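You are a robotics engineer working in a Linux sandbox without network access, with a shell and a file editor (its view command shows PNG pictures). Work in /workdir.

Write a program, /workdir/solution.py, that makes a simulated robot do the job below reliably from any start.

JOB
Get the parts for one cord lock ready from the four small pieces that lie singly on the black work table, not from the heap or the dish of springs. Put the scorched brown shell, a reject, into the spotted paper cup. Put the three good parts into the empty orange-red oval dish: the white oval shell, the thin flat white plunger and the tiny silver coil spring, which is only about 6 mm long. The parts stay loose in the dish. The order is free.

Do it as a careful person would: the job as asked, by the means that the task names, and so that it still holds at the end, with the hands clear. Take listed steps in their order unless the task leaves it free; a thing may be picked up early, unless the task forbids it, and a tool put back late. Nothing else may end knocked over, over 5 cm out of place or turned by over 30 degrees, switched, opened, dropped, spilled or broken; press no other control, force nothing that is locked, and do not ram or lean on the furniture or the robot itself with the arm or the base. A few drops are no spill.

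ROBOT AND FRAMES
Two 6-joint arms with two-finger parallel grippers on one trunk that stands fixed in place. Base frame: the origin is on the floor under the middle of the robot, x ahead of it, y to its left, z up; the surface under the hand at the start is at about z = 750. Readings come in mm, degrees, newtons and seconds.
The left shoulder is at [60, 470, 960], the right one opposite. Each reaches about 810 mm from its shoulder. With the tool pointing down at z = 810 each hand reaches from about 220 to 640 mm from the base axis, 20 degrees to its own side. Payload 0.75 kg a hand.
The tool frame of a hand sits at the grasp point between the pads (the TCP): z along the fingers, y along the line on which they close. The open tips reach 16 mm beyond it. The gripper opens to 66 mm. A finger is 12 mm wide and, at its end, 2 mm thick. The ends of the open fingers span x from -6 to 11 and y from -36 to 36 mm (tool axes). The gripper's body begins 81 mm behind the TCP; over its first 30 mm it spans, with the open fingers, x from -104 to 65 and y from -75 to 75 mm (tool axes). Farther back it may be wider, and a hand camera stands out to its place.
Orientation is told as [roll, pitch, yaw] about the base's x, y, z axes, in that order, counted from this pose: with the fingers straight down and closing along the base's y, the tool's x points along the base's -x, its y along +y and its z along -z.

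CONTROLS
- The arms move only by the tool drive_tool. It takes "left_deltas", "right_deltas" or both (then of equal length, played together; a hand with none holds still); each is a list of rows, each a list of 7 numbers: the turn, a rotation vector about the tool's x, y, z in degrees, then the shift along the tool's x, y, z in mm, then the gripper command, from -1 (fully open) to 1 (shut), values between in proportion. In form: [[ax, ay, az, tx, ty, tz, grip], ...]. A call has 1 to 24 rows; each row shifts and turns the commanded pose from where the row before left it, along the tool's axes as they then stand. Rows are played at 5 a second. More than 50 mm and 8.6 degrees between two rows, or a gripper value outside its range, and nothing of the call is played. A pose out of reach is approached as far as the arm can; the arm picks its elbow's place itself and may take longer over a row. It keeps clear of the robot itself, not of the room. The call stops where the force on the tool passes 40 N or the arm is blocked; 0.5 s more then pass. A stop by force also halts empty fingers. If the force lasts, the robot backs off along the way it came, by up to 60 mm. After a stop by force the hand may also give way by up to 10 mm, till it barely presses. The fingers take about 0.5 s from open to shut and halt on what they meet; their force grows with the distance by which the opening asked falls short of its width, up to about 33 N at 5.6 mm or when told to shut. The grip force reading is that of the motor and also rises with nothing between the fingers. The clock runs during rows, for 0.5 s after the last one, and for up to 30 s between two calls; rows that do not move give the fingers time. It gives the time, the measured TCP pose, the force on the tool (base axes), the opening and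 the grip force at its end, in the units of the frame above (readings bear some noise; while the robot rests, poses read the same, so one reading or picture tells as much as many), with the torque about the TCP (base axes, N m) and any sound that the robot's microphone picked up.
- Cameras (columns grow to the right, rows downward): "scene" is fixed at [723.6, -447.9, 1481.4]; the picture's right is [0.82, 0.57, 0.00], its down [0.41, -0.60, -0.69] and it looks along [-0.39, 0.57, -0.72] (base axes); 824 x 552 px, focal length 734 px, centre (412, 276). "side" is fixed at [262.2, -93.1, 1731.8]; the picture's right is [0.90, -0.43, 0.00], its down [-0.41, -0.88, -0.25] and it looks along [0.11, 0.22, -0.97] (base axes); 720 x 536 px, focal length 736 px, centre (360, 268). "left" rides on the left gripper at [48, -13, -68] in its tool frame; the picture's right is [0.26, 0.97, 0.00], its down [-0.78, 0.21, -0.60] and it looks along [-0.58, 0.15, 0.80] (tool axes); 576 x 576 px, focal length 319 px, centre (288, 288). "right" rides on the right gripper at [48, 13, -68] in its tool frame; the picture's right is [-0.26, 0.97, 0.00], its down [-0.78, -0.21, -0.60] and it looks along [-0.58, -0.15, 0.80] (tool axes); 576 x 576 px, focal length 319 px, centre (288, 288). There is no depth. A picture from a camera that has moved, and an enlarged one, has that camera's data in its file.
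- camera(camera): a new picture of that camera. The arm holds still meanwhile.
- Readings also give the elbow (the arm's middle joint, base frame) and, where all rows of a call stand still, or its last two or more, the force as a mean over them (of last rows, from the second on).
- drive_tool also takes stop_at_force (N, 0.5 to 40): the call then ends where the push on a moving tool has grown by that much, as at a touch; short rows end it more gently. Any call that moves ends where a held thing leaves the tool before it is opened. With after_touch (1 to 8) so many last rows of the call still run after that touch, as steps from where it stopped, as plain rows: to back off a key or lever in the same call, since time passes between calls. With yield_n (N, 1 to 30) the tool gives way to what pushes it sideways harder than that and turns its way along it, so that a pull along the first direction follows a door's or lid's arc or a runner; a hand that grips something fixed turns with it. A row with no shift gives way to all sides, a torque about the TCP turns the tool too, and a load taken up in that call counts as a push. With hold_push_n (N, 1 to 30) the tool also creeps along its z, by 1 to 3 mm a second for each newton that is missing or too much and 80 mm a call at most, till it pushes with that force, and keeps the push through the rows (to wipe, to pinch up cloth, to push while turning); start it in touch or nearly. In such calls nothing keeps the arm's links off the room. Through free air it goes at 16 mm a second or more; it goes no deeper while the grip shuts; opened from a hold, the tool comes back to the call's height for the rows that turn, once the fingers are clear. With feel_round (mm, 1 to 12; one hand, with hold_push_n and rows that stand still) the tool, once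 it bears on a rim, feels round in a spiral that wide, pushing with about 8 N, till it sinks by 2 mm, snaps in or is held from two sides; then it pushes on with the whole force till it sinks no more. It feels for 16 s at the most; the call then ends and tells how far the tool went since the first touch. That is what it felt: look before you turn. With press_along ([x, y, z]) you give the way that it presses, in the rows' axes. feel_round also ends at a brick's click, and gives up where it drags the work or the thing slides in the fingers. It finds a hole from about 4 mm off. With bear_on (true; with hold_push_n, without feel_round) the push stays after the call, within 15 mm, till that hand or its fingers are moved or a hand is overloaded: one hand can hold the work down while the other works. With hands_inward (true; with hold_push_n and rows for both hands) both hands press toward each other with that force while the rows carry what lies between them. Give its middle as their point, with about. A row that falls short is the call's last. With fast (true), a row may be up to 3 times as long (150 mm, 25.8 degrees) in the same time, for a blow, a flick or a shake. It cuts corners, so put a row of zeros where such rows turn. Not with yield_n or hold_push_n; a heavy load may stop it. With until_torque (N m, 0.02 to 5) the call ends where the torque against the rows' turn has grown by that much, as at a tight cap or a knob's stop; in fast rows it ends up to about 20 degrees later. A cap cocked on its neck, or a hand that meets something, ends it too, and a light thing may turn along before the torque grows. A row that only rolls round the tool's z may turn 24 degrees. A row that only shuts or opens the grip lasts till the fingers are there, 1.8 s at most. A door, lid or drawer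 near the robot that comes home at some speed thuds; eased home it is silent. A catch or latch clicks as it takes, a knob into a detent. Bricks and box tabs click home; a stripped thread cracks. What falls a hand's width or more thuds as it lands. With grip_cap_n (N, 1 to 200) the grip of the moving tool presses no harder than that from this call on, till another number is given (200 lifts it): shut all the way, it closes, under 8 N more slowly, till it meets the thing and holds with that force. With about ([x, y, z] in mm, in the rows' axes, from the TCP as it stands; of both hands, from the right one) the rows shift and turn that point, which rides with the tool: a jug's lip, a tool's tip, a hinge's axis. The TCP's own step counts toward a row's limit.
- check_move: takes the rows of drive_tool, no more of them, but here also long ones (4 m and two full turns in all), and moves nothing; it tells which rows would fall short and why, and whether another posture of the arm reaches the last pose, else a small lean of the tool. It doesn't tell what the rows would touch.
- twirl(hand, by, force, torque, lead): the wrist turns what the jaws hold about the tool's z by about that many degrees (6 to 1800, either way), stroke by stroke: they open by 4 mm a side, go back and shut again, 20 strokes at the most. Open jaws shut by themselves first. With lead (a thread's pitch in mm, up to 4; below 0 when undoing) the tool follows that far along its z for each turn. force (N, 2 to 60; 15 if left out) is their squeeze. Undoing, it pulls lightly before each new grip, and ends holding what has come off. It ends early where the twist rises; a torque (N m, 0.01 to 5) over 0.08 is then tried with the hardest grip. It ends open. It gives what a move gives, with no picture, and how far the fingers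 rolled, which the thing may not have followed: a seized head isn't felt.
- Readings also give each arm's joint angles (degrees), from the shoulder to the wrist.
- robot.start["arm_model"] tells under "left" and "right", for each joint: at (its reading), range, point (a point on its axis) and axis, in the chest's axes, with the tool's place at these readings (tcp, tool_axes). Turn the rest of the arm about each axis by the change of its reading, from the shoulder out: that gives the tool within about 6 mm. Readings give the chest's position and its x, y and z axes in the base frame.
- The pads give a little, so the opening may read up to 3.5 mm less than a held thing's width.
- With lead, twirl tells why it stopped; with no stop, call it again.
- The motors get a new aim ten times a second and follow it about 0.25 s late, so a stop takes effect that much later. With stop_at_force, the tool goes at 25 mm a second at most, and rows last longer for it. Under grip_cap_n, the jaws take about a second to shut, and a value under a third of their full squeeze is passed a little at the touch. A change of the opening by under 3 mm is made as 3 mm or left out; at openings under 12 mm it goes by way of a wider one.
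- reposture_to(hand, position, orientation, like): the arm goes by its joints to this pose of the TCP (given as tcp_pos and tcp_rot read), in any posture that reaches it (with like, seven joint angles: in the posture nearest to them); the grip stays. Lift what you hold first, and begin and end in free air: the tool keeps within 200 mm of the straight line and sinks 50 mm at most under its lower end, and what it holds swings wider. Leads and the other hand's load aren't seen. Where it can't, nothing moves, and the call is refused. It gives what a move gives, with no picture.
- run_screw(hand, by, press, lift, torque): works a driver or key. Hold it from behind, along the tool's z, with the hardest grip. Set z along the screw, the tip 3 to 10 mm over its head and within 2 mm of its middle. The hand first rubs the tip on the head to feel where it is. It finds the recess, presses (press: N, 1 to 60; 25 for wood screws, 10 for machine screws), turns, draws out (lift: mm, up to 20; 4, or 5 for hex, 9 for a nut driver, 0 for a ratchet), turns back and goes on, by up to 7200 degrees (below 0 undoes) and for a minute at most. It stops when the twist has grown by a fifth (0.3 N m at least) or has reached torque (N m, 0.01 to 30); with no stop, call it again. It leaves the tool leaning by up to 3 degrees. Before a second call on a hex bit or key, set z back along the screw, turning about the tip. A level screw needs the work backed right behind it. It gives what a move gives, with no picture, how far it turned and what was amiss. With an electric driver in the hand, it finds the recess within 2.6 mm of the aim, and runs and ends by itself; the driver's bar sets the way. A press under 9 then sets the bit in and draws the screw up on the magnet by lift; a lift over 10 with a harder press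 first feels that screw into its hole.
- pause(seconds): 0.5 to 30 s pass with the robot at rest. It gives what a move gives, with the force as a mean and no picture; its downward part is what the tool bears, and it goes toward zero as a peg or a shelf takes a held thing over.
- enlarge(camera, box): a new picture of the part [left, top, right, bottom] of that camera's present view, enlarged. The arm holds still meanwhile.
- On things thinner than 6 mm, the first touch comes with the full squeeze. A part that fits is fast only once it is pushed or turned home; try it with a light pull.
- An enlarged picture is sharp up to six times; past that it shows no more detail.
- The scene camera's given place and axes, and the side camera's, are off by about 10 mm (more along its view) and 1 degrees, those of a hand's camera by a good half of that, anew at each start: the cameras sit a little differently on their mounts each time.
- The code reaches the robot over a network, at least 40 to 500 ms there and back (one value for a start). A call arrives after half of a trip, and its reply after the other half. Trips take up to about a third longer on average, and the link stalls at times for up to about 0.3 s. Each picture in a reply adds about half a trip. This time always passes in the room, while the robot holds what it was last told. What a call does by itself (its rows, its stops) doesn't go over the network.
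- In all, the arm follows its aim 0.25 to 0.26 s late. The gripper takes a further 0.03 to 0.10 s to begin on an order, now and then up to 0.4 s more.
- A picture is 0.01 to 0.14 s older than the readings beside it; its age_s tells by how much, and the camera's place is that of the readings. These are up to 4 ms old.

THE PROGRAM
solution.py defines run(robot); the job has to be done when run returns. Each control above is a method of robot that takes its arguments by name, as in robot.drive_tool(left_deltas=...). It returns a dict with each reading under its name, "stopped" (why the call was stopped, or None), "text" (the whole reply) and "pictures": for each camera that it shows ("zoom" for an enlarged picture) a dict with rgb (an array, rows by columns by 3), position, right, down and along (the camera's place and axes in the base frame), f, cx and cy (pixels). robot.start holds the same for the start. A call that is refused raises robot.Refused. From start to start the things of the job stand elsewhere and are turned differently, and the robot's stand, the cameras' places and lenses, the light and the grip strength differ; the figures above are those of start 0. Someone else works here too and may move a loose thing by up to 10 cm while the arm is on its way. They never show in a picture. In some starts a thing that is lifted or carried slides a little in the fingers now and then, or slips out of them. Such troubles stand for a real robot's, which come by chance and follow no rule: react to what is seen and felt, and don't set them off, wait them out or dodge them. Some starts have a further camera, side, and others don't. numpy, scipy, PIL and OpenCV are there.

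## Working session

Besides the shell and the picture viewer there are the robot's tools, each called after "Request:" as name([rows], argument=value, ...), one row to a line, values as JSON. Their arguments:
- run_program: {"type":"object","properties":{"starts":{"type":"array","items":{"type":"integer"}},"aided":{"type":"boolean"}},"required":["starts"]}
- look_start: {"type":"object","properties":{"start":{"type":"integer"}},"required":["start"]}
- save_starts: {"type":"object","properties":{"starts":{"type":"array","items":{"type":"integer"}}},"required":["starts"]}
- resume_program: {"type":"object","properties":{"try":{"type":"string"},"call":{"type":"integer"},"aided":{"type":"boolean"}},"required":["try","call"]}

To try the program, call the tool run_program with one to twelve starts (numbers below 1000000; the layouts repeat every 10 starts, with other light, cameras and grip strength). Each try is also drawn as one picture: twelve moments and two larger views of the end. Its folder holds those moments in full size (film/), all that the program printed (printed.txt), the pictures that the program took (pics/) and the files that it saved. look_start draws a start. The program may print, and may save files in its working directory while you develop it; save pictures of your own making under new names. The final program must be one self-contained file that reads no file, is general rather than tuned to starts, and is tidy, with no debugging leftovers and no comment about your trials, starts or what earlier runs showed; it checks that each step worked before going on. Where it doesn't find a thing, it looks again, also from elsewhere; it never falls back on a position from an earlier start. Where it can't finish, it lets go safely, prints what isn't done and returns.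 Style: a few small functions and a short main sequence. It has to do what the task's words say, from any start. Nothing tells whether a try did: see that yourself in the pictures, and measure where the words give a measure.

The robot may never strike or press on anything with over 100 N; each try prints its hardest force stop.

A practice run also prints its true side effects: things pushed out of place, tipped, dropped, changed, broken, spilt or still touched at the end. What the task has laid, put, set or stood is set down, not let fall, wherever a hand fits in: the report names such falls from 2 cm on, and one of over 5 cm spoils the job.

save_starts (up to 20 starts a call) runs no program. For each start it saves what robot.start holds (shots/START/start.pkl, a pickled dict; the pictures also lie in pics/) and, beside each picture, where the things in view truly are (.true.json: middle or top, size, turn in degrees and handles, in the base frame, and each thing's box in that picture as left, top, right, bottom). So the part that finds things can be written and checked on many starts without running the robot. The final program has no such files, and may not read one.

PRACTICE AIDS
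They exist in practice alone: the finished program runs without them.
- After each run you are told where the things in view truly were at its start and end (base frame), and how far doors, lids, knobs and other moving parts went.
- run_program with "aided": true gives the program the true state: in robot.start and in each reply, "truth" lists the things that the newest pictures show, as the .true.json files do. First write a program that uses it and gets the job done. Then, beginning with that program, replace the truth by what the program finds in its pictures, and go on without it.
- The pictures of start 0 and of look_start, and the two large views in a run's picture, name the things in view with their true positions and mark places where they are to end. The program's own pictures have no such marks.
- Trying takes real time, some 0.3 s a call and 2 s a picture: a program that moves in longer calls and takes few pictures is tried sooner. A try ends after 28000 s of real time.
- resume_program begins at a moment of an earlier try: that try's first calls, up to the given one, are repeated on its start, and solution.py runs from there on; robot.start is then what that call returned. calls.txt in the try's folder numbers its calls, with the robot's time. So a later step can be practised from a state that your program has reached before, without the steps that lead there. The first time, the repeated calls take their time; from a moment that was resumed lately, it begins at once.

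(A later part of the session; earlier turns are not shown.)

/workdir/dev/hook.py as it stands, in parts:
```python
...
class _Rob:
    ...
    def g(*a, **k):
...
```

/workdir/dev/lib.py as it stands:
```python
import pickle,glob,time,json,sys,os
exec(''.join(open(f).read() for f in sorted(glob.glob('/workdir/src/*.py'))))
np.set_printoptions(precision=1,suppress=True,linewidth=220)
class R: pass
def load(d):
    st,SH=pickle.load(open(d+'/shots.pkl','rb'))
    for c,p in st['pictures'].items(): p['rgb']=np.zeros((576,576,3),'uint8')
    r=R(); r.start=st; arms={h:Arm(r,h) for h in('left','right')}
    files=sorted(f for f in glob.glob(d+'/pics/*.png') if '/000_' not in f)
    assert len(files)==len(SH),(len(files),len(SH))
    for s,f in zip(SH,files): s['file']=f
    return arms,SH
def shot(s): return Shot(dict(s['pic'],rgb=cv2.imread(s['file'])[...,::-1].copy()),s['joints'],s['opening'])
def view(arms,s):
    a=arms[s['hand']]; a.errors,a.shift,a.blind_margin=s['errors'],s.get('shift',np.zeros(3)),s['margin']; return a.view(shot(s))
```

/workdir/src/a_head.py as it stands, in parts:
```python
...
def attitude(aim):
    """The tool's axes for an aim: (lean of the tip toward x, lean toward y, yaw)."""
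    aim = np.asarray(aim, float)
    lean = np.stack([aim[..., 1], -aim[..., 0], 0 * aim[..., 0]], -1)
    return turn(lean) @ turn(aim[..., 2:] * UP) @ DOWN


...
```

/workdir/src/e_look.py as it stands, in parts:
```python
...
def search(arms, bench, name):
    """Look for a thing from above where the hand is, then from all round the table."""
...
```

```bash
cd /workdir && ls runs && ls runs/007_start2 && cat runs/007_start2/log.txt | grep -v "    shot" | cut -c1-200 | head -150
```

```text
002_start0
003_start6
004_start0
004_start5
004_start6
006_start0
006_start2
006_start9
007_start0
007_start2
007_start9
calls.txt
film
film.png
log.txt
pics
printed.txt
shots.pkl
solution.py
1 2s     step l to [300. 420. 970.] [0. 0. 0.] err [ 0.3 -2.7 -1. ] [-0.8  0.  -0.1] h219.0 f [11.8 -3.7  2.3] w66.1 push-0.4
2 4s     open r 66.0 -> 66.1 0.0 h242.9
3 5s     step r to [ 290. -130.  940.] [0. 0. 0.] err [-0.7  2.6 -5.1] [-0.3 -0.5  0. ] h184.6 f [ 9.2 14.7  0.4] w66.1 push0.1
5 8s     step r to [400. -40. 930.] [  0.   0. -48.] err [-0.9 -3.6 11.9] [0.8 1.  0.7] h191.1 f [-17.7 -22.2  -6.4] w66.1 push-5.9
7 12s     step r to [ 496.7 -134.3  949.5] [ 3.8  1.2 18. ] err [-1.7 -0.5 -3.8] [-0.8 -0.2 -0.9] h195.4 f [-12.1  -8.5  -3. ] w66.1 push-3.6
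9 14s     step r to [424.2 -17.6 918.3] [ 5.4  5.9 48. ] err [ 1.1 -2.6  3.2] [ 0.2 -0.1 -0.1] h170.7 f [-16.1 -19.5  -3.1] w66.1 push-4.7
11 17s     step r to [380. -30. 910.] [ -0.   0. 108.] err [  2.7   2.7 -13.7] [-0.1 -0.7 -0.1] h146.1 f [14.  18.1  1.7] w66.1 push4.0
13 22s     step r to [285.  20. 910.] [ 0.  0. 12.] err [-0.5 -2.2 -7.1] [-0.2 -1.1  0.7] h152.3 f [ 8.1 16.  -3.1] w66.1 push-1.1
14 22s fit_errors right dish[347. -55.] 100 s0.64 err[ 20. -13.] 45 -> dish[331.9 -42. ] 91.62509665625227 s0.38 err[4.9 0. ] cpu0.1
14 22s   errors [ -0.2  -1.1 -18.5   0.2   0.1   0.1  -0.   -0.3  -0.4   1.5  -1.    1.7]
14 22s fit_errors right dish[331.9 -42. ] 91.62509665625227 s0.38 err[4.9 0. ] 15 -> dish[329.9 -41. ] 91.60277716204187 s0.46 err[2.9 1. ] cpu0.1
14 22s   errors [ -0.8  -0.1 -21.4   0.3   0.1   0.2  -0.    0.   -0.7   1.7  -0.9   1.8]
14 22s fit_errors right dish[329.9 -41. ] 91.60277716204187 s0.46 err[2.9 1. ] 5 -> dish[329.6 -43.4] 91.6896460870591 s0.44 err[ 2.6 -1.4] cpu0.2
14 22s   errors [ -2.8   2.7 -23.4   0.5   0.5   0.5  -0.    0.5  -1.    1.6  -0.5   1.9]
15 26s     open r 30.0 -> 30.1 0.1 h153.5
16 27s     step r to [275.6 -39.5 868. ] [ 0.  0. 12.] err [-0.5  3.   2.9] [-0.1  0.2 -0.4] h120.8 f [10.1 19.4 -2.4] w30.1 push0.4
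17 27s sight_fingertips right dish[329.6 -43.4] 91.6896460870591 s0.44 err[ 2.6 -1.4] ->  cpu0.1
17 27s fit_errors right dish[329.6 -43.4] 91.6896460870591 s0.44 err[ 2.6 -1.4] 5 -> dish[328.7 -40. ] 91.78646449055225 s0.54 err[1.7 2. ] cpu0.2
17 27s   errors [  0.1  -1.2 -21.1   0.2   0.    0.1  -0.    0.2  -1.1   2.   -0.5   1.7]
17 27s calibrate right ->  cpu2.3
18 32s     step r to [ 300. -420.  970.] [0. 0. 0.] err [11.4 -1.5  1.1] [2.3 2.2 0.1] h220.3 f [12.   2.8  0.1] w30.1 push0.4
19 33s     open l 66.0 -> 66.1 0.1 h219.1
20 36s     step l to [290. 130. 940.] [0. 0. 0.] err [0.5 3.9 2.7] [ 0.8 -0.1 -0.1] h192.5 f [-7.7 11.5 -3.2] w66.1 push-2.4
22 39s     step l to [400.  40. 930.] [ 0.  0. 48.] err [-2.1 -1.8 -1.7] [ 0.1  0.4 -0.6] h178.1 f [-17.2  20.   -4.3] w66.1 push-4.5
24 42s     step l to [496.7 134.3 949.5] [  3.8  -1.2 -18. ] err [ -1.9   1.  -25.2] [-2.5  1.7  0.7] h173.8 f [ 4.2 -4.1 -5. ] w66.1 push-5.6
25 43s     step l to [496.7 134.3 949.5] [  3.8  -1.2 -18. ] err [ 1.7 -0.1  0.6] [ 0.1 -0.2  0.1] h199.6 f [12.6 -9.6 -0.2] w66.1 push-1.1
27 46s     step l to [424.2  17.6 918.3] [  5.4  -5.9 -48. ] err [ 1.8  2.9 24.3] [ 1.8 -1.1  0.3] h191.3 f [-15.2  18.8  -3.8] w66.1 push-4.5
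28 47s     step l to [424.2  17.6 918.3] [  5.4  -5.9 -48. ] err [ 0.5 -1.1  0.8] [ 0.3 -0.1 -0.4] h168.2 f [-15.7  19.6  -3.3] w66.1 push-4.6
30 50s     step l to [380.  30. 910.] [   0.   -0. -108.] err [  0.9  -0.9 -21.3] [-1.   1.2  0.3] h137.9 f [ 17.  -23.   -1.5] w66.1 push2.1
31 51s     step l to [380.  30. 910.] [   0.   -0. -108.] err [-0.9 -1.2 -0.2] [ 0.1 -0.1 -0.1] h159.7 f [ 15.2 -20.6   0.1] w66.1 push2.4
33 56s     step l to [285. -20. 910.] [  0.   0. -12.] err [-0.8  3.7 -1.1] [ 0.1  0.9 -0.8] h158.4 f [ 1.3 -0.5 -7. ] w66.1 push-6.2
34 56s fit_errors left dish[323. -49.] 92 s0.71 err[-4. -7.] 45 -> dish[326.4 -37.1] 91.43831997327908 s0.35 err[-0.6  4.9] cpu0.1
34 56s   errors [ 0.1  1.5  3.5 -0.   0.   0.   0.   0.1  0.  -1.5  1.  -0.3]
34 56s fit_errors left dish[326.4 -37.1] 91.43831997327908 s0.35 err[-0.6  4.9] 15 -> dish[326.9 -34.6] 91.73334230428216 s0.35 err[-0.1  7.4] cpu0.1
34 56s   errors [ 0.   2.   3.2  0.   0.1  0.1 -0.   0.2 -0.1 -1.7  1.4 -0.2]
34 56s fit_errors left dish[326.9 -34.6] 91.73334230428216 s0.35 err[-0.1  7.4] 5 -> dish[326.5 -34.6] 91.75228893023126 s0.35 err[-0.5  7.4] cpu0.1
34 56s   errors [-0.9  1.9  2.8 -0.1  0.3  0.2 -0.   0.3 -0.4 -1.7  1.6 -0.2]
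35 59s     open l 30.0 -> 30.1 0.1 h158.6
36 60s     step l to [272.5 -38.5 868. ] [  0.   0. -12.] err [ 2.2 -0.3 19.9] [ 1.2 -1.5 -0.2] h137.4 f [-3.1  7.9  3.1] w30.1 push1.6
37 61s     step l to [272.5 -38.5 868. ] [  0.   0. -12.] err [-0.4 -1.2 -0.9] [ 0.  -0.4  0.2] h117.0 f [-7.9 19.7  0.1] w30.1 push-2.9
38 61s sight_fingertips left dish[326.5 -34.6] 91.75228893023126 s0.35 err[-0.5  7.4] ->  cpu0.1
38 61s fit_errors left dish[326.5 -34.6] 91.75228893023126 s0.35 err[-0.5  7.4] 5 -> dish[327.2 -34.6] 91.84128482017526 s0.43 err[0.2 7.4] cpu0.1
38 61s   errors [ 0.3  2.6  3.6  0.2  0.2 -0.4 -0.   0.2 -0.3 -1.8  1.5 -0.6]
38 61s calibrate left ->  cpu2.0
38 61s take_stock ->  cpu9.8
38 61s    dish[328.7 -40. ] 91.84128482017526 s0.43 err[1.7 2. ]
38 61s    spring[239. 102.] w2.6@90/10.6 s30.4 err[1. 2.]
38 61s    plunger[241.4  -8.8] w16.0@90/21.0 s1.0 err[1.4 1.2]
38 61s    shell[319.2 222.2] w17.9@90/25.0 s1.0 err[-0.8  2.2]
38 61s    reject[499.  133.6] w15.9@0/23.9 s1.0 err[-1.   3.6]
38 61s    cup[429.2 152.4]  s0.92 err[0.2 3.4]
38 61s plan_grasp right shell -> plan right c98.7 tip[319.2 222.2 750. ] aim[26.8 38.2 24. ] o37.9 cpu0.0
38 61s plan_release right shell 17 -> plan right c0.6 tip[327.5  -4.  753. ] aim[0. 0. 0.] o26.0 cpu0.1
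38 61s plan_grasp left shell -> plan left c0.7 tip[319.2 222.2 750. ] aim[0. 0. 0.] o33.4 cpu0.3
38 61s plan_release left shell 17 -> plan left c0.5 tip[327.5  -4.  753. ] aim[  0.   0. -12.] o26.0 cpu0.1
38 61s plan_grasp left shell -> plan left c0.7 tip[319.2 222.2 750. ] aim[0. 0. 0.] o33.4 cpu0.2
39 69s     open l 33.4 -> 32.9 0.0 h117.3
40 72s     step l to [319.2 222.2 865. ] [0. 0. 0.] err [-6.3  0.4 -8.5] [-2.6  0.9 -0.7] h106.0 f [  9.4 -10.6  -3.4] w32.9 push-0.6
41 72s spot left dish -> None cpu0.2
41 72s spot left cup -> None cpu0.3
42 72s close_look left shell -> shell[320.  219.5] w17.3@87/24.1 s1.0 err[ 0.  -0.5] cpu0.1
42 72s plan_grasp left shell -> plan left c0.5 tip[320.  219.5 750. ] aim[0. 0. 0.] o32.8 cpu0.3
43 75s     open l 32.8 -> 32.9 0.2 h106.2
44 76s     step l to [320.  219.5 850. ] [0. 0. 0.] err [ 1.3 -0.9  4.6] [ 0.4 -0.5  0.2] h104.4 f [ 8.4 -7.3 -0.8] w32.9 push1.0
45 77s     step l to [320.  219.5 778. ] [0. 0. 0.] err [ 3.1 -4.4  8.2] [ 0.9 -1.2 -0.4] h35.8 f [ 2.  -0.6  6.1] w32.9 push6.0
46 78s     step l to [320.  219.5 778. ] [0. 0. 0.] err [ 0.3 -1.2 -0.4] [-0.  -0.2 -0. ] h27.5 f [-0.6  1.7  4.7] w32.9 push4.5
47 78s close_look left shell -> shell[320.7 218.4] w17.0@90/23.8 s1.0 err[ 0.7 -1.6] cpu0.1
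48 80s     step l to [320.7 218.4 768.6] [0. 0. 0.] err [-0.7  0.1  0.6] [-0.2 -0.1 -0. ] h19.1 f [ 2.1 -1.5  6.1] w32.9 push6.3
49 81s     step l to [320.7 218.4 762.8] [0. 0. 0.] err [-0.5  0.3 -0.6] [-0.1 -0.  -0.1] h12.1 f [ 1.4 -1.7  6.6] w32.9 push6.6
50 82s     step l to [320.7 218.4 758.1] [0. 0. 0.] err [-1.   0.3 -0.6] [-0.3  0.1 -0.1] h7.5 f [-1.2  1.4  5.4] w32.9 push3.4
51 83s     step l to [320.7 218.4 754.6] [0. 0. 0.] err [-1.2  1.5 -1.2] [-0.4  0.3 -0.2] h3.2 f [-5.4  3.4  6.5] w32.9 push2.0
52 84s     step l to [320.7 218.4 750.4] [0. 0. 0.] err [ 2.7 -1.3  0.9] [ 0.7 -0.2  0.4] h1.1 f [ 1.4 -0.7  6.2] w32.9 push6.0
53 85s     step l to [320.7 218.4 748.2] [0. 0. 0.] err [ 2.4 -1.2  2.6] [ 0.7 -0.2 -0.1] h0.7 f [-2.   2.8 10.1] w32.9 push8.4
54 86s     step l to [320.7 218.4 747.8] [0. 0. 0.] err [ 2.3 -1.3  3. ] [ 0.5 -0.4 -0.3] h0.7 f [-1.   3.  14.8] w33.2 push13.0
54 86s reach_for shell -> plan left c0.5 tip[320.  219.5 750. ] aim[0. 0. 0.] o32.8 cpu1.7
55 87s     open l 0.0 -> 15.4 32.9 h0.4
63 95s     lift [-1.6 -5.1  1.7] 8 push-3.0
64 96s     step l to [321.6 217.3 794. ] [ 0.2 -0.5 -0.2] err [-1.9  2.6 -1.5] [0.1 0.1 0.1] h42.4 f [-0.2  0.4 -9.3] w15.4 push-8.5
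64 96s take left shell -> None cpu0.0
64 96s plan_release left shell 15.4 -> plan left c0.6 tip[327.5  -4.  753. ] aim[0. 0. 0.] o24.4 cpu0.1
65 99s     step l to [327.5  -4.  794. ] [0. 0. 0.] err [ 9.3 -1.9 15.8] [ 2.4 -0.9  0.7] h59.4 f [-9.5 18.9  2.1] w15.4 push-2.4
66 99s spot left dish -> None cpu0.2
67 101s     step l to [336.9  -6.  920. ] [ 2.4 -0.9  0.7] err [  0.    1.5 -25.4] [-1.3  2.5  0.6] h144.2 f [ 0.8 -0.8 -7.2] w15.4 push-6.5
68 102s     step l to [336.9  -6.  920. ] [ 2.4 -0.9  0.7] err [ 0.5 -1.2  4.1] [ 0.2 -0.3  0.4] h173.7 f [ 14.9 -24.1   2.7] w15.4 push3.0
69 102s spot left dish -> dish[329. -37.] 96 s0.64 err[2. 5.] cpu0.2
69 102s search dish -> None cpu0.3
69 102s plan_release left shell 15.4 -> plan left c0.6 tip[325.2  -1.2 753. ] aim[0. 0. 0.] o24.4 cpu0.1
70 104s     step l to [325.2  -1.2 794. ] [0. 0. 0.] err [ 3.  -6.  25.6] [ 1.  -2.1 -0.9] h69.1 f [ 0.8 -2.5  4.9] w15.4 push4.8
71 106s     step l to [325.2  -1.2 794. ] [0. 0. 0.] err [-0.4 -0.7 -0.8] [-0.1 -0.3 -0.3] h43.1 f [-0.3  0.9  4. ] w15.4 push3.3
72 106s spot left dish -> None cpu0.2
73 108s     step l to [324.9  -1.9 920. ] [-0.1 -0.3 -0.3] err [ -1.8   4.8 -28.7] [-1.3  2.4  0.7] h140.8 f [ 0.6 -1.3 -7.3] w15.4 push-6.5
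74 109s     step l to [324.9  -1.9 920. ] [-0.1 -0.3 -0.3] err [ 0.6 -0.2  0.5] [0.  0.4 0.6] h170.5 f [ 0.8 -1.7 -6.7] w15.4 push-5.9
75 109s spot left dish -> dish[329. -40.] 96 s0.66 err[2. 2.] cpu0.2
75 109s search dish -> None cpu0.3
75 109s plan_release left shell 15.4 -> plan left c0.6 tip[325.2  -4.2 753. ] aim[0. 0. 0.] o24.4 cpu0.1
76 112s     step l to [325.2  -4.2 794. ] [0. 0. 0.] err [ 4.  -8.2 28.2] [ 1.4 -2.6 -0.6] h71.6 f [ 2.5 -3.1  5. ] w15.4 push5.1
77 113s     step l to [325.2  -4.2 794. ] [0. 0. 0.] err [-0.8 -0.5 -0.8] [-0.1 -0.2 -0.5] h43.1 f [-2.8  4.5  4. ] w15.4 push2.6
78 113s spot left dish -> dish[344. -43.] 108 s0.25 err[17. -1.] cpu0.2
79 115s     step l to [324.4  -4.7 920. ] [-0.1 -0.2 -0.5] err [ -1.3   3.7 -27.5] [-1.4  2.4  0.5] h141.9 f [ 0.7 -1.7 -7.3] w15.4 push-6.5
80 116s     step l to [324.4  -4.7 920. ] [-0.1 -0.2 -0.5] err [0.4 1.  0.4] [0.  0.2 0.4] h170.4 f [ 1.  -0.5 -8.2] w15.4 push-7.4
81 116s spot left dish -> dish[329. -37.] 96 s0.65 err[2. 5.] cpu0.2
81 116s search dish -> None cpu0.3
81 116s plan_release left shell 15.4 -> plan left c0.6 tip[325.2  -1.2 753. ] aim[0. 0. 0.] o24.4 cpu0.1
82 119s     step l to [325.2  -1.2 794. ] [0. 0. 0.] err [  2.7 -10.3  28.3] [ 1.4 -2.2 -0.5] h71.8 f [ 1.8 -2.5  6.4] w15.4 push6.4
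83 120s     step l to [325.2  -1.2 794. ] [0. 0. 0.] err [-0.4 -1.2 -0.3] [ 0.2 -0.2 -0.3] h43.6 f [ 1.9 -3.9  5.4] w15.4 push5.9
84 120s spot left dish -> None cpu0.2
85 122s     step l to [324.9  -2.4 920. ] [ 0.2 -0.2 -0.3] err [ -0.9   4.  -26.9] [-1.3  2.2  0.5] h142.6 f [ 0. -1. -7.] w15.4 push-6.3
86 123s     step l to [324.9  -2.4 920. ] [ 0.2 -0.2 -0.3] err [0.9 0.6 0.2] [-0.2  0.2  0.2] h170.2 f [ 0.2 -0.4 -7.9] w15.4 push-7.2
87 123s spot left dish -> dish[329. -40.] 96 s0.65 err[2. 2.] cpu0.2
87 123s search dish -> None cpu0.3
87 123s put_in_dish left shell TROUBLE the dish does not stay in one place
88 127s     step l to [320.  219.5 794. ] [0. 0. 0.] err [-2.3 -7.5  5.8] [-0.8 -1.3 -1.2] h49.5 f [ 9.8 -9.3 -6. ] w15.4 push-1.6
89 128s     step l to [320.  219.5 790.8] [0. 0. 0.] err [ 0.6 -2.3  6. ] [ 0.1 -1.1  0. ] h46.5 f [ 5.8 -5.9  0.5] w15.4 push2.8
90 129s     step l to [320.  219.5 787.7] [0. 0. 0.] err [3.8 0.4 6.2] [ 0.9 -0.5  0.1] h43.8 f [1.  0.4 5.2] w15.4 push4.4
91 130s     step l to [320.  219.5 785. ] [0. 0. 0.] err [0.6 0.3 0.2] [0.2 0.  0.1] h35.1 f [0.6 0.4 5.5] w15.4 push4.5
92 131s     step l to [320.  219.5 776.1] [0. 0. 0.] err [ 0.8  0.  -0. ] [0.3 0.  0.1] h26.1 f [ 2.3 -1.3  5.5] w15.4 push5.6
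93 132s     step l to [320.  219.5 767.4] [0. 0. 0.] err [-2.2 -0.2  0.1] [-0.2 -0.2 -0.5] h17.4 f [ 1.2 -0.1  5.5] w15.4 push5.4
94 133s     step l to [320.  219.5 761.7] [0. 0. 0.] err [-3.4  1.8 -1.8] [-0.7  0.5  0.1] h9.7 f [-6.6  6.4  5.3] w15.4 push-0.5
95 134s     step l to [320.  219.5 756.6] [0. 0. 0.] err [-1.   0.1 -0.9] [-0.1  0.1  0.1] h5.7 f [-6.1  7.   5.4] w15.4 push-0.6
96 135s     step l to [320.  219.5 752.7] [0. 0. 0.] err [-0.  -0.8  0.6] [-0.1  0.   0.1] h3.3 f [-7.7  5.9  6.5] w15.4 push0.4
97 136s     step l to [320.  219.5 750.3] [0. 0. 0.] err [ 2.1 -1.7  0.8] [ 0.3 -0.3 -0.3] h1.1 f [-3.1  1.9  5.5] w15.4 push2.5
98 137s     step l to [320.  219.5 748.2] [0. 0. 0.] err [ 2.6 -1.8  2.6] [ 0.5 -0.4 -0. ] h0.6 f [-3.5  2.  10.4] w15.4 push8.6
99 138s     step l to [320.  219.5 747.7] [0. 0. 0.] err [ 2.6 -1.7  2.9] [ 0.4 -0.5 -0. ] h0.5 f [ 0.6 -1.2 16.6] w15.4 push16.2
107 145s     lift [ 0.5 -0.2  3.2] 8 push-2.1
108 147s     open l 32.8 -> 32.5 0.1 h3.6
109 148s     step l to [320.  219.5 810. ] [0. 0. 0.] err [-0.   3.4 -2.7] [0.2 0.3 0.3] h57.2 f [-0.6  1.5 -9.3] w32.5 push-8.9
110 150s     open l 66.0 -> 65.5 0.0 h58.5
110 150s plan_grasp right shell -> plan right c67.7 tip[320.7 218.4 750. ] aim[21.8 38.1 36. ] o37.0 cpu0.0
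110 150s plan_release right shell 17 -> plan right c0.6 tip[325.2  -4.2 753. ] aim[0. 0. 0.] o26.0 cpu0.1
110 150s plan_grasp left shell -> plan left c0.4 tip[320.7 218.4 750. ] aim[0. 0. 0.] o32.5 cpu0.2
110 150s plan_release left shell 17 -> plan left c0.6 tip[325.2  -4.2 753. ] aim[0. 0. 0.] o26.0 cpu0.1
110 150s plan_grasp left shell -> plan left c0.4 tip[320.7 218.4 750. ] aim[0. 0. 0.] o32.5 cpu0.2
111 152s     open l 32.5 -> 32.5 0.1 h59.4
112 153s     step l to [320.6 222.  865. ] [0.1 0.3 0.3] err [-0.6  1.3 -2.3] [ 0.1 -0.1  0.1] h112.6 f [ 0.2 -0.5 -8.4] w32.5 push-7.5
113 154s     step l to [320.7 218.4 865. ] [0. 0. 0.] err [0.9 0.5 3.5] [0.3 0.1 0.2] h118.4 f [-1.9  2.4 -7.2] w32.5 push-6.7
114 154s spot left dish -> None cpu0.2
114 154s spot left cup -> None cpu0.3
115 154s close_look left shell -> shell[319.4 220.2] w17.0@90/24.1 s1.0 err[-0.6  0.2] cpu0.1
115 154s plan_grasp left shell -> plan left c0.4 tip[319.4 220.2 750. ] aim[0. 0. 0.] o32.5 cpu0.2
116 156s     open l 32.5 -> 32.5 0.1 h119.2
117 158s     step l to [319.4 220.2 850. ] [0. 0. 0.] err [ 2.5 -4.5 10.6] [ 1.1 -1.5 -0.1] h110.1 f [-3.2  2.6  2.9] w32.5 push2.4
118 159s     step l to [319.4 220.2 778. ] [0. 0. 0.] err [-1.  -2.1  1.7] [-0.2 -0.3 -0.4] h29.6 f [ 1.7 -1.   5.7] w32.5 push5.6
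119 159s close_look left shell -> shell[320.3 219. ] w17.2@90/23.9 s1.0 err[ 0.3 -1. ] cpu0.1
120 160s     step l to [320.3 219.  770.7] [0. 0. 0.] err [-0.3 -0.2 -0.4] [-0.1 -0.3 -0.2] h20.2 f [ 1.7 -2.6  5.7] w32.5 push6.0
121 162s     step l to [320.3 219.  763.5] [0. 0. 0.] err [-1.6  2.9 -1.9] [-0.5  0.7  0.2] h11.4 f [-5.2  4.5  5.2] w32.5 push0.6
122 163s     step l to [320.3 219.  757.9] [0. 0. 0.] err [ 1.1 -0.1  0.5] [ 0.3  0.1 -0.1] h8.3 f [-1.4  3.7  6.4] w32.5 push3.5
123 164s     step l to [320.3 219.  755.3] [0. 0. 0.] err [ 1.5 -1.6  0.8] [ 0.4 -0.3 -0.1] h6.0 f [ 1.1 -0.8  5.5] w32.5 push5.1
124 165s     step l to [320.3 219.  753.2] [0. 0. 0.] err [-0.8 -0.2 -0.9] [-0.2  0.  -0.2] h2.2 f [-4.6  3.1  4. ] w32.5 push1.9
125 166s     step l to [320.3 219.  749.2] [0. 0. 0.] err [-1.3  0.5  1.5] [-0.5  0.   0. ] h0.7 f [-0.9 -0.3 14.9] w32.9 push12.6
126 167s     step l to [320.3 219.  747.8] [0. 0. 0.] err [-1.   0.3  2.9] [-0.2  0.1  0.2] h0.6 f [-3.3  2.1 23.8] w33.2 push19.1
```

View /workdir/start0/pics/000_scene.png

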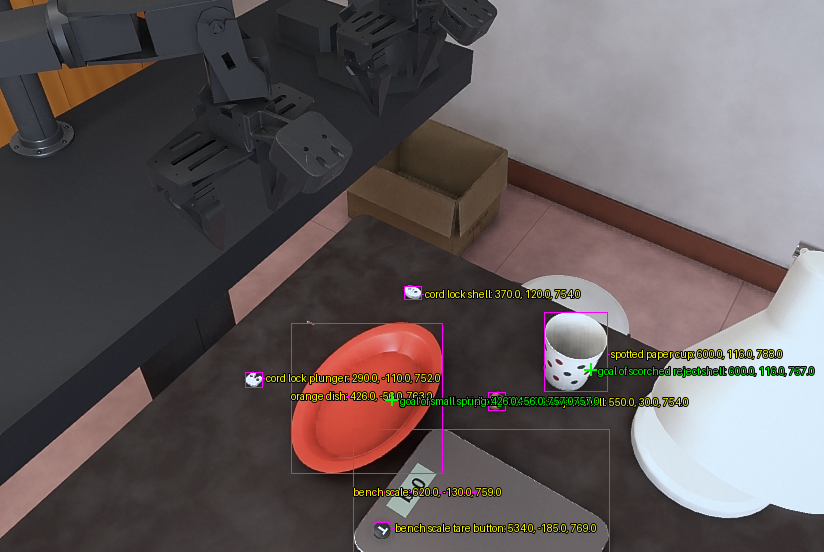

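```bash
cd /workdir && for d in runs/006* runs/007*; do echo == $d; grep -n "stopped" $d/log.txt | cut -c1-160 | head -4; done; grep -v "    shot" runs/007_start9/log.txt | grep -B12 -m2 "was stopped" | cut -c1-170
```

```text
== runs/006_start0
== runs/006_start2
== runs/006_start9
== runs/007_start0
109:80 101s put_in_dish left shell TROUBLE the left arm was stopped: stopped in row 1 (left hand): the force on the tool passed its limit at 40 N (the readings 
247:199 218s take right plunger TROUBLE the right arm was stopped: stopped in row 1 (right hand): the force on the tool passed its limit at 53 N (the readings a
294:242 256s take right plunger TROUBLE the right arm was stopped: stopped in row 1 (right hand): the force on the tool passed its limit at 48 N (the readings a
== runs/007_start2
181:128 169s take left shell TROUBLE the left arm was stopped: stopped in row 1 (left hand): the force on the tool passed its limit at 40 N (the readings are fr
405:322 382s take left shell TROUBLE the left arm was stopped: stopped in row 1 (left hand): the force on the tool passed its limit at 46 N (the readings are fr
451:365 427s take left shell TROUBLE the left arm was stopped: stopped in row 1 (left hand): the force on the tool passed its limit at 40 N (the readings are fr
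560:472 556s take left spring TROUBLE the left arm was stopped: stopped in row 1 (left hand): the force on the tool passed its limit at 40 N (the readings are f
== runs/007_start9
170:117 162s take right plunger TROUBLE the right arm was stopped: stopped in row 1 (right hand): the force on the tool passed its limit at 51 N (the readings a
217:161 208s take right plunger TROUBLE the right arm was stopped: stopped in row 1 (right hand): the force on the tool passed its limit at 43 N (the readings a
263:203 251s take right plunger TROUBLE the right arm was stopped: stopped in row 1 (right hand): the force on the tool passed its limit at 43 N (the readings a
311:248 297s take right plunger TROUBLE the right arm was stopped: stopped in row 1 (right hand): the force on the tool passed its limit at 46 N (the readings a
106 152s     open r 31.5 -> 30.1 0.0 h118.7
107 153s     step r to [ 285.5 -113.9  850. ] [0. 0. 0.] err [3.3 0.8 5.2] [ 0.7  0.2 -0. ] h105.1 f [2.7 2.6 6. ] w30.1 push5.9
108 154s     step r to [ 285.5 -113.9  778. ] [0. 0. 0.] err [-1.   3.2  0.7] [-0.2  0.3  0.1] h28.6 f [2.5 2.6 5.4] w30.1 push5.9
109 154s close_look right plunger -> plunger[ 286.5 -112.7] w15.8@90/20.4 s1.0 err[-3.5 -2.7] cpu0.1
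110 156s     step r to [ 286.5 -112.7  769.7] [0. 0. 0.] err [-2.5  1.2 -1.9] [-0.4  0.   0.1] h17.8 f [0.3 2.4 6.9] w30.1 push6.8
111 157s     step r to [ 286.5 -112.7  761.9] [0. 0. 0.] err [-0.2 -0.1  0.1] [ 0.1 -0.2  0.2] h11.9 f [1.6 3.9 5.6] w30.1 push6.4
112 158s     step r to [ 286.5 -112.7  758. ] [0. 0. 0.] err [ 0.   0.  -0.8] [0.2 0.  0. ] h7.2 f [2.3 3.9 5.9] w30.1 push6.7
113 159s     step r to [ 286.5 -112.7  754.2] [0. 0. 0.] err [ 0.1 -0.2 -0.4] [ 0.2 -0.1 -0.1] h3.8 f [1.6 3.1 5.3] w30.1 push5.8
114 160s     step r to [ 286.5 -112.7  750.8] [0. 0. 0.] err [-0.3 -1.8 -0.2] [-0.3 -0.1 -0.4] h0.5 f [-1.4 -1.8  8.7] w30.1 push6.7
115 161s     step r to [ 286.5 -112.7  747.6] [0. 0. 0.] err [-0.  -1.3  3. ] [-0.2  0.  -0.3] h0.5 f [ 2.3  1.4 18.2] w31.0 push16.6
116 162s     step r to [ 286.5 -112.7  747.6] [0. 0. 0.] err [ 0.2 -1.1  3.1] [-0.2  0.  -0.3] h0.6 f [-5.4 -8.3 23. ] w31.4 push15.8
116 162s reach_for plunger -> plan right c0.6 tip[ 285.5 -113.9  750. ] aim[0. 0. 0.] o31.5 cpu1.8
117 162s take right plunger TROUBLE the right arm was stopped: stopped in row 1 (right hand): the force on the tool passed its limit at 51 N (the readings are from after 
--
150 197s     open r 31.2 -> 31.0 0.2 h119.6
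151 198s     step r to [ 289.8 -111.3  850. ] [0. 0. 0.] err [ 1.4  5.2 16.6] [ 1.1  1.9 -0. ] h115.9 f [1.  1.5 5.8] w31.0 push5.2
152 200s     step r to [ 289.8 -111.3  778. ] [0. 0. 0.] err [0.2 1.8 0.6] [-0.2  0.1 -0.1] h28.6 f [1.6 4.  5.3] w31.0 push5.9
153 200s close_look right plunger -> plunger[ 290.  -110.3] w15.8@90/20.6 s1.0 err[-4.  -3.3] cpu0.0
154 201s     step r to [ 290.  -110.3  769.6] [0. 0. 0.] err [ 0.1  0.8 -0.4] [-0.2  0.1 -0.1] h19.1 f [1.7 4.  5.5] w31.0 push6.2
155 202s     step r to [ 290.  -110.3  762.8] [0. 0. 0.] err [ 1.2 -0.4 -1.3] [ 0.3  0.  -0.1] h11.5 f [3.6 3.9 5.9] w31.0 push7.0
156 203s     step r to [ 290.  -110.3  757.7] [0. 0. 0.] err [-0.4 -1.2 -0.2] [ 0.1 -0.4  0.1] h7.4 f [ 0.3 -2.   5.5] w31.0 push4.7
157 204s     step r to [ 290.  -110.3  754.5] [0. 0. 0.] err [-1.8 -0.7 -0.7] [-0.3 -0.4  0.1] h3.7 f [-1.9 -3.6  5.1] w31.0 push2.3
158 205s     step r to [ 290.  -110.3  750.8] [0. 0. 0.] err [-0.6 -0.5 -0.1] [-0.1 -0.1  0.1] h0.6 f [-2.7 -3.9  5.3] w31.0 push2.2
159 206s     step r to [ 290.  -110.3  747.7] [0. 0. 0.] err [-0.4 -0.1  2.9] [-0.   0.  -0.2] h0.6 f [-4.9 -5.1 13.8] w31.7 push8.8
160 207s     step r to [ 290.  -110.3  747.6] [0. 0. 0.] err [-0.3  0.1  3. ] [-0.   0.  -0.2] h0.5 f [-6.  -7.8 20.6] w32.0 push13.6
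160 207s reach_for plunger -> plan right c0.6 tip[ 289.8 -111.3  750. ] aim[0. 0. 0.] o31.2 cpu1.8
161 208s take right plunger TROUBLE the right arm was stopped: stopped in row 1 (right hand): the force on the tool passed its limit at 43 N (the readings are from after 
```

```bash
cd /workdir && for d in runs/006* runs/007*; do echo == $d; grep -E "step|open . 0.0|lift" $d/log.txt | grep -B3 -A1 "open . 0.0" | cut -c1-170 | head -24; done | head -130
```

```text
== runs/006_start0
49 73s     step l to [374.7 120.8 746.8] [0. 0. 0.] err [-1.6 -0.7  2.8] [-0.3 -0.1  0.2] h-0.5 f [-16.7  17.1  10.7] w33.6
50 74s     step l to [374.7 120.8 746.6] [0. 0. 0.] err [-0.8 -1.2  2.9] [-0.2 -0.1  0.2] h-0.6 f [-10.8   7.4  17.5] w33.9
51 75s     step l to [373.9 119.6 755.5] [-0.2 -0.1  0.2] err [ 0. -0. -6.] [ 0.  -0.1  0. ] h-0.6 f [-3.4 -0.2 10.6] w33.9
52 76s     open l 0.0 -> 15.4 33.2 h-0.2
54 78s     step l to [376.1 121.2 792. ] [ 0.1  0.  -0.3] err [ -5.    6.3 -22.8] [-1.3  1.7  0.1] h18.8 f [-1.5  2.2 -9. ] w15.4
--
89 115s     step r to [ 294.  -110.1  746.8] [0. 0. 0.] err [1.4 2.  2.7] [ 0.4  0.5 -0.3] h-0.7 f [ 3.4  2.7 11.9] w30.2
90 116s     step r to [ 294.  -110.1  746.5] [0. 0. 0.] err [1.3 1.8 3. ] [ 0.3  0.5 -0.3] h-0.6 f [-1.8 -6.4  8.9] w30.2
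91 117s     step r to [ 295.3 -108.3  755.5] [ 0.3  0.5 -0.3] err [-1.3 -1.6 -6.1] [-0.3 -0.5  0. ] h-0.6 f [-3.  -8.6  3.6] w30.2
92 118s     open r 0.0 -> 14.2 32.9 h-0.7
94 119s     step r to [ 293.2 -109.5  792. ] [-0.2  0.1 -0.5] err [ -5.6  -6.8 -17.9] [-1.2 -1.8  0.4] h23.7 f [-0.8 -2.3 -8.3] w14.2
--
132 156s     step r to [293.2  -0.  746.4] [0. 0. 0.] err [ 0.3 -0.1  2.8] [0. 0. 0.] h-0.8 f [ -8.  -17.4  10.2] w19.1
133 157s     step r to [293.2  -0.  746.2] [0. 0. 0.] err [0.4 0.2 3. ] [ 0.   0.1 -0.1] h-0.8 f [-3.4 -8.3 11.9] w19.7
134 158s     step r to [293.6   0.2 755.2] [ 0.   0.1 -0.1] err [-0.2 -0.1 -6. ] [ 0.  -0.1 -0.1] h-0.8 f [ -7.4 -16.3   4.6] w19.4
135 159s     open r 0.0 -> 2.0 33.0 h-1.1
137 160s     step r to [293.7   0.6 792. ] [ 0.  -0.4 -0.2] err [ -3.4  -6.8 -22.6] [-1.1 -2.   0.1] h19.2 f [-1.6 -1.4 -6.9] w2.0
== runs/006_start2
== runs/006_start9
51 83s     step l to [370.3 119.4 745.7] [0. 0. 0.] err [ 1.8 -1.   2.9] [ 0.3 -0.1 -0.3] h-1.5 f [-7.2  8.   8.2] w33.6
52 84s     step l to [370.3 119.4 745.6] [0. 0. 0.] err [ 1.8 -1.   3. ] [ 0.3 -0.1 -0.3] h-1.5 f [ 3.2 -3.5 12. ] w33.6
53 85s     step l to [372.1 118.4 754.6] [ 0.3 -0.1 -0.3] err [ 0.   0.1 -6. ] [-0.  0. -0.] h-1.5 f [ 4.9 -5.2  5.2] w33.3
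54 86s     open l 0.0 -> 15.4 33.1 h-1.2
56 87s     step l to [371.1 119.4 792. ] [ 0.1 -0.  -0.1] err [ -9.1  10.2 -25.3] [-2.5  2.9  0.1] h16.0 f [-0.8  2.  -9.6] w15.4
--
109 156s     step r to [ 287.  -111.4  744.3] [0. 0. 0.] err [-1.3 -0.4  2.6] [-0.  -0.3  0.2] h-3.2 f [ -8.5 -12.6  12.1] w29.4
110 157s     step r to [ 287.  -111.4  743.9] [0. 0. 0.] err [-0.7  1.4  3. ] [-0.   0.2  0.3] h-3.3 f [ -8.9 -11.1  18.8] w31.0
111 158s     step r to [ 286.3 -110.   752.8] [-0.   0.2  0.3] err [-0.  -0.1 -5.9] [-0.1 -0.  -0.2] h-3.2 f [-6.5 -6.8  8.7] w30.7
112 160s     open r 0.0 -> 14.4 33.2 h-3.1
114 161s     step r to [ 288.  -110.9  792. ] [-0.   0.2 -0.2] err [ -3.3  -6.1 -18.1] [-0.9 -1.4 -0.1] h23.6 f [-1.9  0.1 -9.1] w14.4
== runs/007_start0
50 73s     step l to [368.  113.3 750.8] [0. 0. 0.] err [ 1.7 -1.3  1.1] [ 0.3 -0.3  0.1] h1.8 f [-11.6  10.9   5.1] w33.1 push-0.7
51 74s     step l to [368.  113.3 748.9] [0. 0. 0.] err [ 1.7 -1.4  3. ] [ 0.2 -0.3 -0.2] h1.8 f [-7.9  7.4  8.3] w33.1 push3.7
52 75s     step l to [368.  113.3 748.9] [0. 0. 0.] err [ 1.7 -1.4  2.9] [ 0.2 -0.3 -0.2] h1.7 f [-2.4  2.1 11.3] w33.1 push9.5
53 76s     open l 0.0 -> 15.7 33.1 h1.8
61 83s     lift [ 0.6 -3.4  2.2] 8 push-1.2
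--
122 140s     step l to [368.7 109.9 750.9] [0. 0. 0.] err [ 0.6 -0.9  1.1] [ 0.3 -0.3 -0.1] h1.9 f [ 5.2 -2.4  8.5] w32.5 push9.6
123 141s     step l to [368.7 109.9 749. ] [0. 0. 0.] err [ 0.8 -0.9  2.9] [ 0.4 -0.3  0.1] h1.8 f [ 0.2  0.5 11.6] w32.5 push10.2
124 142s     step l to [368.7 109.9 748.9] [0. 0. 0.] err [ 0.8 -1.   3.1] [ 0.2 -0.5  0.1] h1.8 f [-8.6  9.4 13.6] w32.5 push8.6
125 143s     open l 0.0 -> 15.4 33.2 h1.6
134 151s     lift [-0.2 -4.   1.8] 9 push-2.3
--
283 293s     step r to [ 299.5 -106.9  750. ] [0. 0. 0.] err [0.9 2.  1.2] [ 0.1  0.5 -0.1] h1.0 f [1.8 1.4 6.1] w31.0 push6.0
284 294s     step r to [ 299.5 -106.9  748.2] [0. 0. 0.] err [0.9 1.9 3. ] [ 0.4  0.2 -0.1] h1.0 f [-3.6 -6.1  8.6] w31.0 push6.0
285 295s     step r to [ 299.5 -106.9  748.1] [0. 0. 0.] err [1.  1.8 2.9] [ 0.4  0.2 -0.1] h0.9 f [ 2.6  4.4 13.1] w31.0 push13.8
286 296s     open r 0.0 -> 14.5 33.2 h0.5
294 303s     lift [-0.7  4.6  1.8] 8 push-5.3
--
350 356s     step r to [286.8  -2.5 749.9] [0. 0. 0.] err [1.3 1.9 0.9] [0.3 0.6 0. ] h0.6 f [ -5.1 -11.3   1.9] w18.8 push-1.9
351 357s     step r to [286.8  -2.5 747.8] [0. 0. 0.] err [1.  1.5 3. ] [0.2 0.4 0. ] h0.7 f [-0.1 -2.   6.7] w18.8 push6.0
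352 358s     step r to [286.8  -2.5 747.8] [0. 0. 0.] err [1.1 1.4 3. ] [ 0.4  0.4 -0.1] h0.7 f [-3.2 -8.8  8.9] w18.8 push6.2
353 359s     open r 0.0 -> 2.0 32.5 h0.4
360 365s     lift [-2.3  3.   1.7] 7 push0.2
--
== runs/007_start2
52 84s     step l to [320.7 218.4 750.4] [0. 0. 0.] err [ 2.7 -1.3  0.9] [ 0.7 -0.2  0.4] h1.1 f [ 1.4 -0.7  6.2] w32.9 push6.0
53 85s     step l to [320.7 218.4 748.2] [0. 0. 0.] err [ 2.4 -1.2  2.6] [ 0.7 -0.2 -0.1] h0.7 f [-2.   2.8 10.1] w32.9 push8.4
54 86s     step l to [320.7 218.4 747.8] [0. 0. 0.] err [ 2.3 -1.3  3. ] [ 0.5 -0.4 -0.3] h0.7 f [-1.   3.  14.8] w33.2 push13.0
55 87s     open l 0.0 -> 15.4 32.9 h0.4
63 95s     lift [-1.6 -5.1  1.7] 8 push-3.0
--
169 212s     step l to [324.4 217.2 750.1] [0. 0. 0.] err [-1.   0.5  0.6] [-0.1 -0.1  0.2] h0.7 f [ 3.1 -0.8  9.5] w32.9 push9.5
170 213s     step l to [324.4 217.2 747.7] [0. 0. 0.] err [-1.   0.5  2.9] [-0.1 -0.1  0. ] h0.6 f [-7.4  7.2 15.4] w32.9 push8.9
171 214s     step l to [324.4 217.2 747.6] [0. 0. 0.] err [-0.9  0.3  3. ] [-0.1 -0.1  0. ] h0.6 f [-8.6  7.4 23.9] w33.2 push15.8
172 216s     open l 0.0 -> 15.7 33.7 h0.5
181 224s     lift [ 3.1 -3.5  2.2] 9 push-4.4
--
244 296s     step l to [330.9 214.1 750.7] [0. 0. 0.] err [-0.7  0.   0.5] [-0.2  0.2 -0.2] h1.1 f [-7.5  7.1  5.8] w32.5 push-0.5
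245 297s     step l to [330.9 214.1 748.1] [0. 0. 0.] err [-0.2 -0.7  2.7] [ 0.  -0.   0.2] h0.8 f [-4.5  5.5 13.5] w33.2 push7.9
246 298s     step l to [330.9 214.1 747.8] [0. 0. 0.] err [-0.1 -0.9  2.9] [ 0.  -0.   0.2] h0.7 f [-5.9  4.2 23.5] w33.6 push16.6
247 299s     open l 0.0 -> 15.7 32.9 h0.5
255 307s     lift [ 4.7 -5.9  2.7] 8 push-8.9
--
410 484s     step r to [240.9  -5.2 749.3] [  3.8  -1.2 162. ] err [-0.5  0.5  1.6] [-0.2  0.1  0.4] h0.5 f [-0.7 -0.1  7.7] w36.0 push7.1
411 485s     step r to [240.9  -5.2 747.9] [  3.8  -1.2 162. ] err [-0.5  0.5  3.1] [-0.2  0.   0.3] h0.6 f [-1.  -4.6 11.9] w36.0 push9.1
412 486s     step r to [240.9  -5.2 748. ] [  3.8  -1.2 162. ] err [-0.2  0.8  3. ] [ 0.1  0.1 -0.1] h0.6 f [-0.5  3.2 15.4] w36.8 push15.0
413 487s     open r 0.0 -> 14.3 33.1 h0.4
423 497s     lift [2.2 4.2 5.8] 10 push-0.8
--
== runs/007_start9
54 86s     step l to [367.4 111.4 750.4] [0. 0. 0.] err [1.1 0.6 0.2] [-0.  -0.1 -0.3] h0.6 f [ 0.9 -0.9  6.1] w33.9 push6.9
55 87s     step l to [367.4 111.4 747.6] [0. 0. 0.] err [1.3 0.5 3. ] [ 0.1 -0.1 -0. ] h0.6 f [ 4.5 -3.  10.9] w34.2 push11.8
56 88s     step l to [367.4 111.4 747.6] [0. 0. 0.] err [1.4 0.3 2.9] [ 0.2 -0.1  0.1] h0.5 f [ 6.3 -3.9 16.6] w34.6 push17.8
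57 90s     open l 0.0 -> 15.7 33.1 h0.2
66 98s     lift [-2.9 -4.8  3.3] 9 push-4.9
--
390 443s     step r to [285.9  -3.2 749.5] [0. 0. 0.] err [0.8 2.  1.2] [ 0.2  0.3 -0.1] h0.7 f [ -6.9 -16.    4.1] w18.6 push-1.4
391 444s     step r to [285.9  -3.2 747.8] [0. 0. 0.] err [0.8 2.1 2.9] [ 0.2  0.3 -0. ] h0.6 f [3.1 5.9 8.2] w18.6 push9.9
392 445s     step r to [285.9  -3.2 747.7] [0. 0. 0.] err [0.8 2.1 3. ] [ 0.2  0.3 -0. ] h0.6 f [ 3.5  6.4 11.4] w18.6 push13.4
393 446s     open r 0.0 -> 1.9 33.6 h0.5
402 455s     lift [-2.4  2.9  1.4] 9 push-3.9
--
452 512s     step l to [546.   24.3 749.8] [ 18.3  -8.1 -24. ] err [ 0.5 -0.4  1.5] [ 0.2 -0.2  0. ] h-0.7 f [10.5 -8.5  3.8] w35.8 push7.1
453 512s     step l to [546.   24.3 748.3] [ 18.3  -8.1 -24. ] err [ 0.5 -0.5  3.1] [-0.   0.1  0.1] h-0.5 f [-4.1  5.7  6.4] w35.5 push4.1
454 513s     step l to [546.   24.3 748.4] [ 18.3  -8.1 -24. ] err [ 0.5 -0.9  2.7] [ 0.1 -0.1 -0.3] h-0.9 f [ 13.8 -12.   11.3] w35.2 push15.8
455 515s     open l 0.0 -> 19.2 33.3 h-0.6
464 524s     lift [-0.8  0.3  4.2] 9 push-4.6
--
528 592s     step l to [545.9  25.4 750.3] [ 18.3  -8.1 -24. ] err [ 0.5 -0.1  1.2] [0.2 0.  0.4] h-0.4 f [-8.6  7.7  8. ] w37.1 push3.8
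529 593s     step l to [545.9  25.4 748.6] [ 18.3  -8.1 -24. ] err [ 1.1 -0.7  3.1] [ 0.4 -0.2 -0.2] h-0.3 f [-15.7  14.9   6. ] w36.8 push0.0
530 594s     step l to [545.9  25.4 748.7] [ 18.3  -8.1 -24. ] err [ 1.4 -0.7  2.7] [ 0.3 -0.2 -0.2] h-0.6 f [-10.8  10.3   9. ] w36.8 push4.5
531 595s     open l 0.0 -> 19.2 32.7 h-0.5
536 600s     lift [0.2 0.8 1.4] 5 push-5.8
--
```

```bash
cd /workdir && cat > dev/t5.py <<'E'
exec(open('dev/lib.py').read())
import re
rows=[]
for f in glob.glob('runs/*/log.txt'):
    for l in open(f):
        m=re.search(r'step (\w) to \[(.*?)\] \[(.*?)\] err \[(.*?)\] \[(.*?)\] h\S+ f \[(.*?)\]',l)
        if m:
            t,a,e,ea,fo=[np.array(g.split(),float) for g in m.groups()[1:]]
            w=t+e-216*attitude(a+ea)[:,2]-[60,470 if m[1]=='l' else -470,960]
            rows.append((norm(w),norm(fo),t[2]+e[2]-750))
r=np.array(rows); r=r[r[:,2]>6]
for lo in range(300,620,15):
    s=r[(r[:,0]>=lo)&(r[:,0]<lo+15)]
    if len(s): print(lo,len(s),np.percentile(s[:,1],[50,90,100]))
E
python3 dev/t5.py; sed -n 98,112p runs/007_start0/log.txt | cut -c1-420; python3 -c "
import pickle;st,_=pickle.load(open('runs/007_start0/shots.pkl','rb'));print(st['arm_model']['left'])"
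```

```text
315 2 [11.9 12.4 12.5]
330 21 [13.5 14.6 14.7]
360 68 [ 7.2 11.2 15.5]
375 37 [ 9.  13.  17.8]
390 7 [ 8.4 11.8 15.1]
405 23 [ 9.6 16.7 17.9]
420 133 [ 7.5 11.  18.7]
435 74 [ 8.3 13.9 19.3]
450 24 [16.6 19.1 21.6]
465 57 [ 8.9 19.6 22.8]
480 21 [19.  21.9 23.2]
495 29 [ 8.8 23.2 25.9]
510 26 [11.5 24.9 26.2]
525 58 [10.2 23.6 24.9]
540 56 [ 8.4 23.4 27.9]
555 175 [ 9.  28.4 35.5]
570 143 [22.9 29.9 38. ]
585 286 [14.2 33.1 38.6]
600 31 [ 8.  14.8 20.8]
65 86s     shot l 17
65 86s spot left dish -> dish[428. -64.] 96 s0.31 err[ 2. -8.] cpu0.2
65 86s plan_release left shell 15.4 -> plan left c1.2 tip[424.2 -28.2 753. ] aim[  7.3  -3.3 -24. ] o24.4 cpu0.1
66 88s     step l to [424.2 -28.2 784.8] [  7.3  -3.3 -24. ] err [-2.6 -0.8 -0.6] [-0.   0.1  0.1] h33.4 f [-22.2  28.3   1.1] w15.4 push-8.2
67 89s     step l to [424.2 -28.2 775.2] [  7.3  -3.3 -24. ] err [-1.9 -0.3  0.8] [-0.2  0.3 -0.2] h25.2 f [-17.2  22.1   3.4] w15.4 push-5.2
68 90s     step l to [424.2 -28.2 768.6] [  7.3  -3.3 -24. ] err [ 2.5 -1.8  4.6] [ 0.5 -0.6 -0.1] h22.3 f [ 4.7 -6.7  5.3] w15.4 push6.9
69 91s     step l to [424.2 -28.2 766.8] [  7.3  -3.3 -24. ] err [ 1.2 -0.3 -1.1] [ 0.1 -0.2 -0.1] h14.9 f [ 4.7 -6.3  4.4] w15.4 push6.3
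70 92s     step l to [424.2 -28.2 761.7] [  7.3  -3.3 -24. ] err [-0.8  2.4 -3.1] [-0.2  0.2 -0.2] h7.9 f [  8.6 -11.9   3.2] w15.4 push7.0
71 93s     step l to [424.2 -28.2 755.7] [  7.3  -3.3 -24. ] err [0.1 1.5 1.3] [-0.1  0.   0.2] h6.2 f [-16.4  22.9   5.2] w15.4 push-3.6
72 94s     step l to [424.2 -28.2 754. ] [  7.3  -3.3 -24. ] err [ 1.6 -0.8  3. ] [ 0.2 -0.2  0.3] h6.2 f [-20.2  29.3   6.4] w15.4 push-4.0
73 94s     step l to [424.2 -28.2 754. ] [  7.3  -3.3 -24. ] err [ 1.6 -1.   3. ] [ 0.2 -0.3  0.2] h6.2 f [1.1 1.1 9.4] w15.4 push8.4
80 101s put_in_dish left shell TROUBLE the left arm was stopped: stopped in row 1 (left hand): the force on the tool passed its limit at 40 N (the readings are from after the stop); the commanded pose is now the measured one
81 102s     step l to [423.7 -31.3 794. ] [  7.3  -3.4 -24. ] err [ -3.9   5.8 -21.1] [-0.9  1.4  0. ] h22.1 f [ 0.2 -2.1 -8.3] w15.4 push-7.1
82 103s     step l to [423.7 -31.3 794. ] [  7.3  -3.4 -24. ] err [ 1.1 -1.6  2.2] [-0.   0.2  0.2] h45.5 f [-4.8  5.9 -7.4] w15.4 push-8.7
83 105s     step l to [366.7 113.3 794. ] [0. 0. 0.] err [ 3.4 -3.8  5. ] [ 0.1 -1.3 -1.2] h48.8 f [ 13.7 -15.1  -5.3] w15.4 push0.2
{'at': [50.61, 9.99, 0.0, 82.6, -0.05, 88.06, 50.49], 'range': [[-175.0, 175.0], [-104.0, 70.0], [0.0, 0.0], [2.0, 178.0], [-175.0, 175.0], [-105.0, 126.0], [-175.0, 175.0]], 'point': [[60.0, 470.0, -48.0], [60.0, 470.0, 0.0], [60.0, 470.0, 0.0], [130.2, 384.5, 285.1], [257.0, 230.0, 276.1], [320.4, 152.8, 271.6], [319.7, 153.8, 166.8]], 'axis': [[0.0, 0.0, -1.0], [0.7728, 0.6346, 0.0], [0.0, 0.0, 0.0], [0.7728, 0.6346, 0.0], [-0.634, 0.7721, 0.0452], [0.7729, 0.6346, 0.0008], [0.0065, -0.0092, 0.9999]], 'slides': [False, False, False, False, False, False, False], 'tcp': [319.2, 154.7, 71.8], 'tool_axes':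 [[-1.0, 0.0013, 0.0058], [0.0013, 1.0, 0.0092], [-0.0058, 0.0092, -0.9999]]}
```

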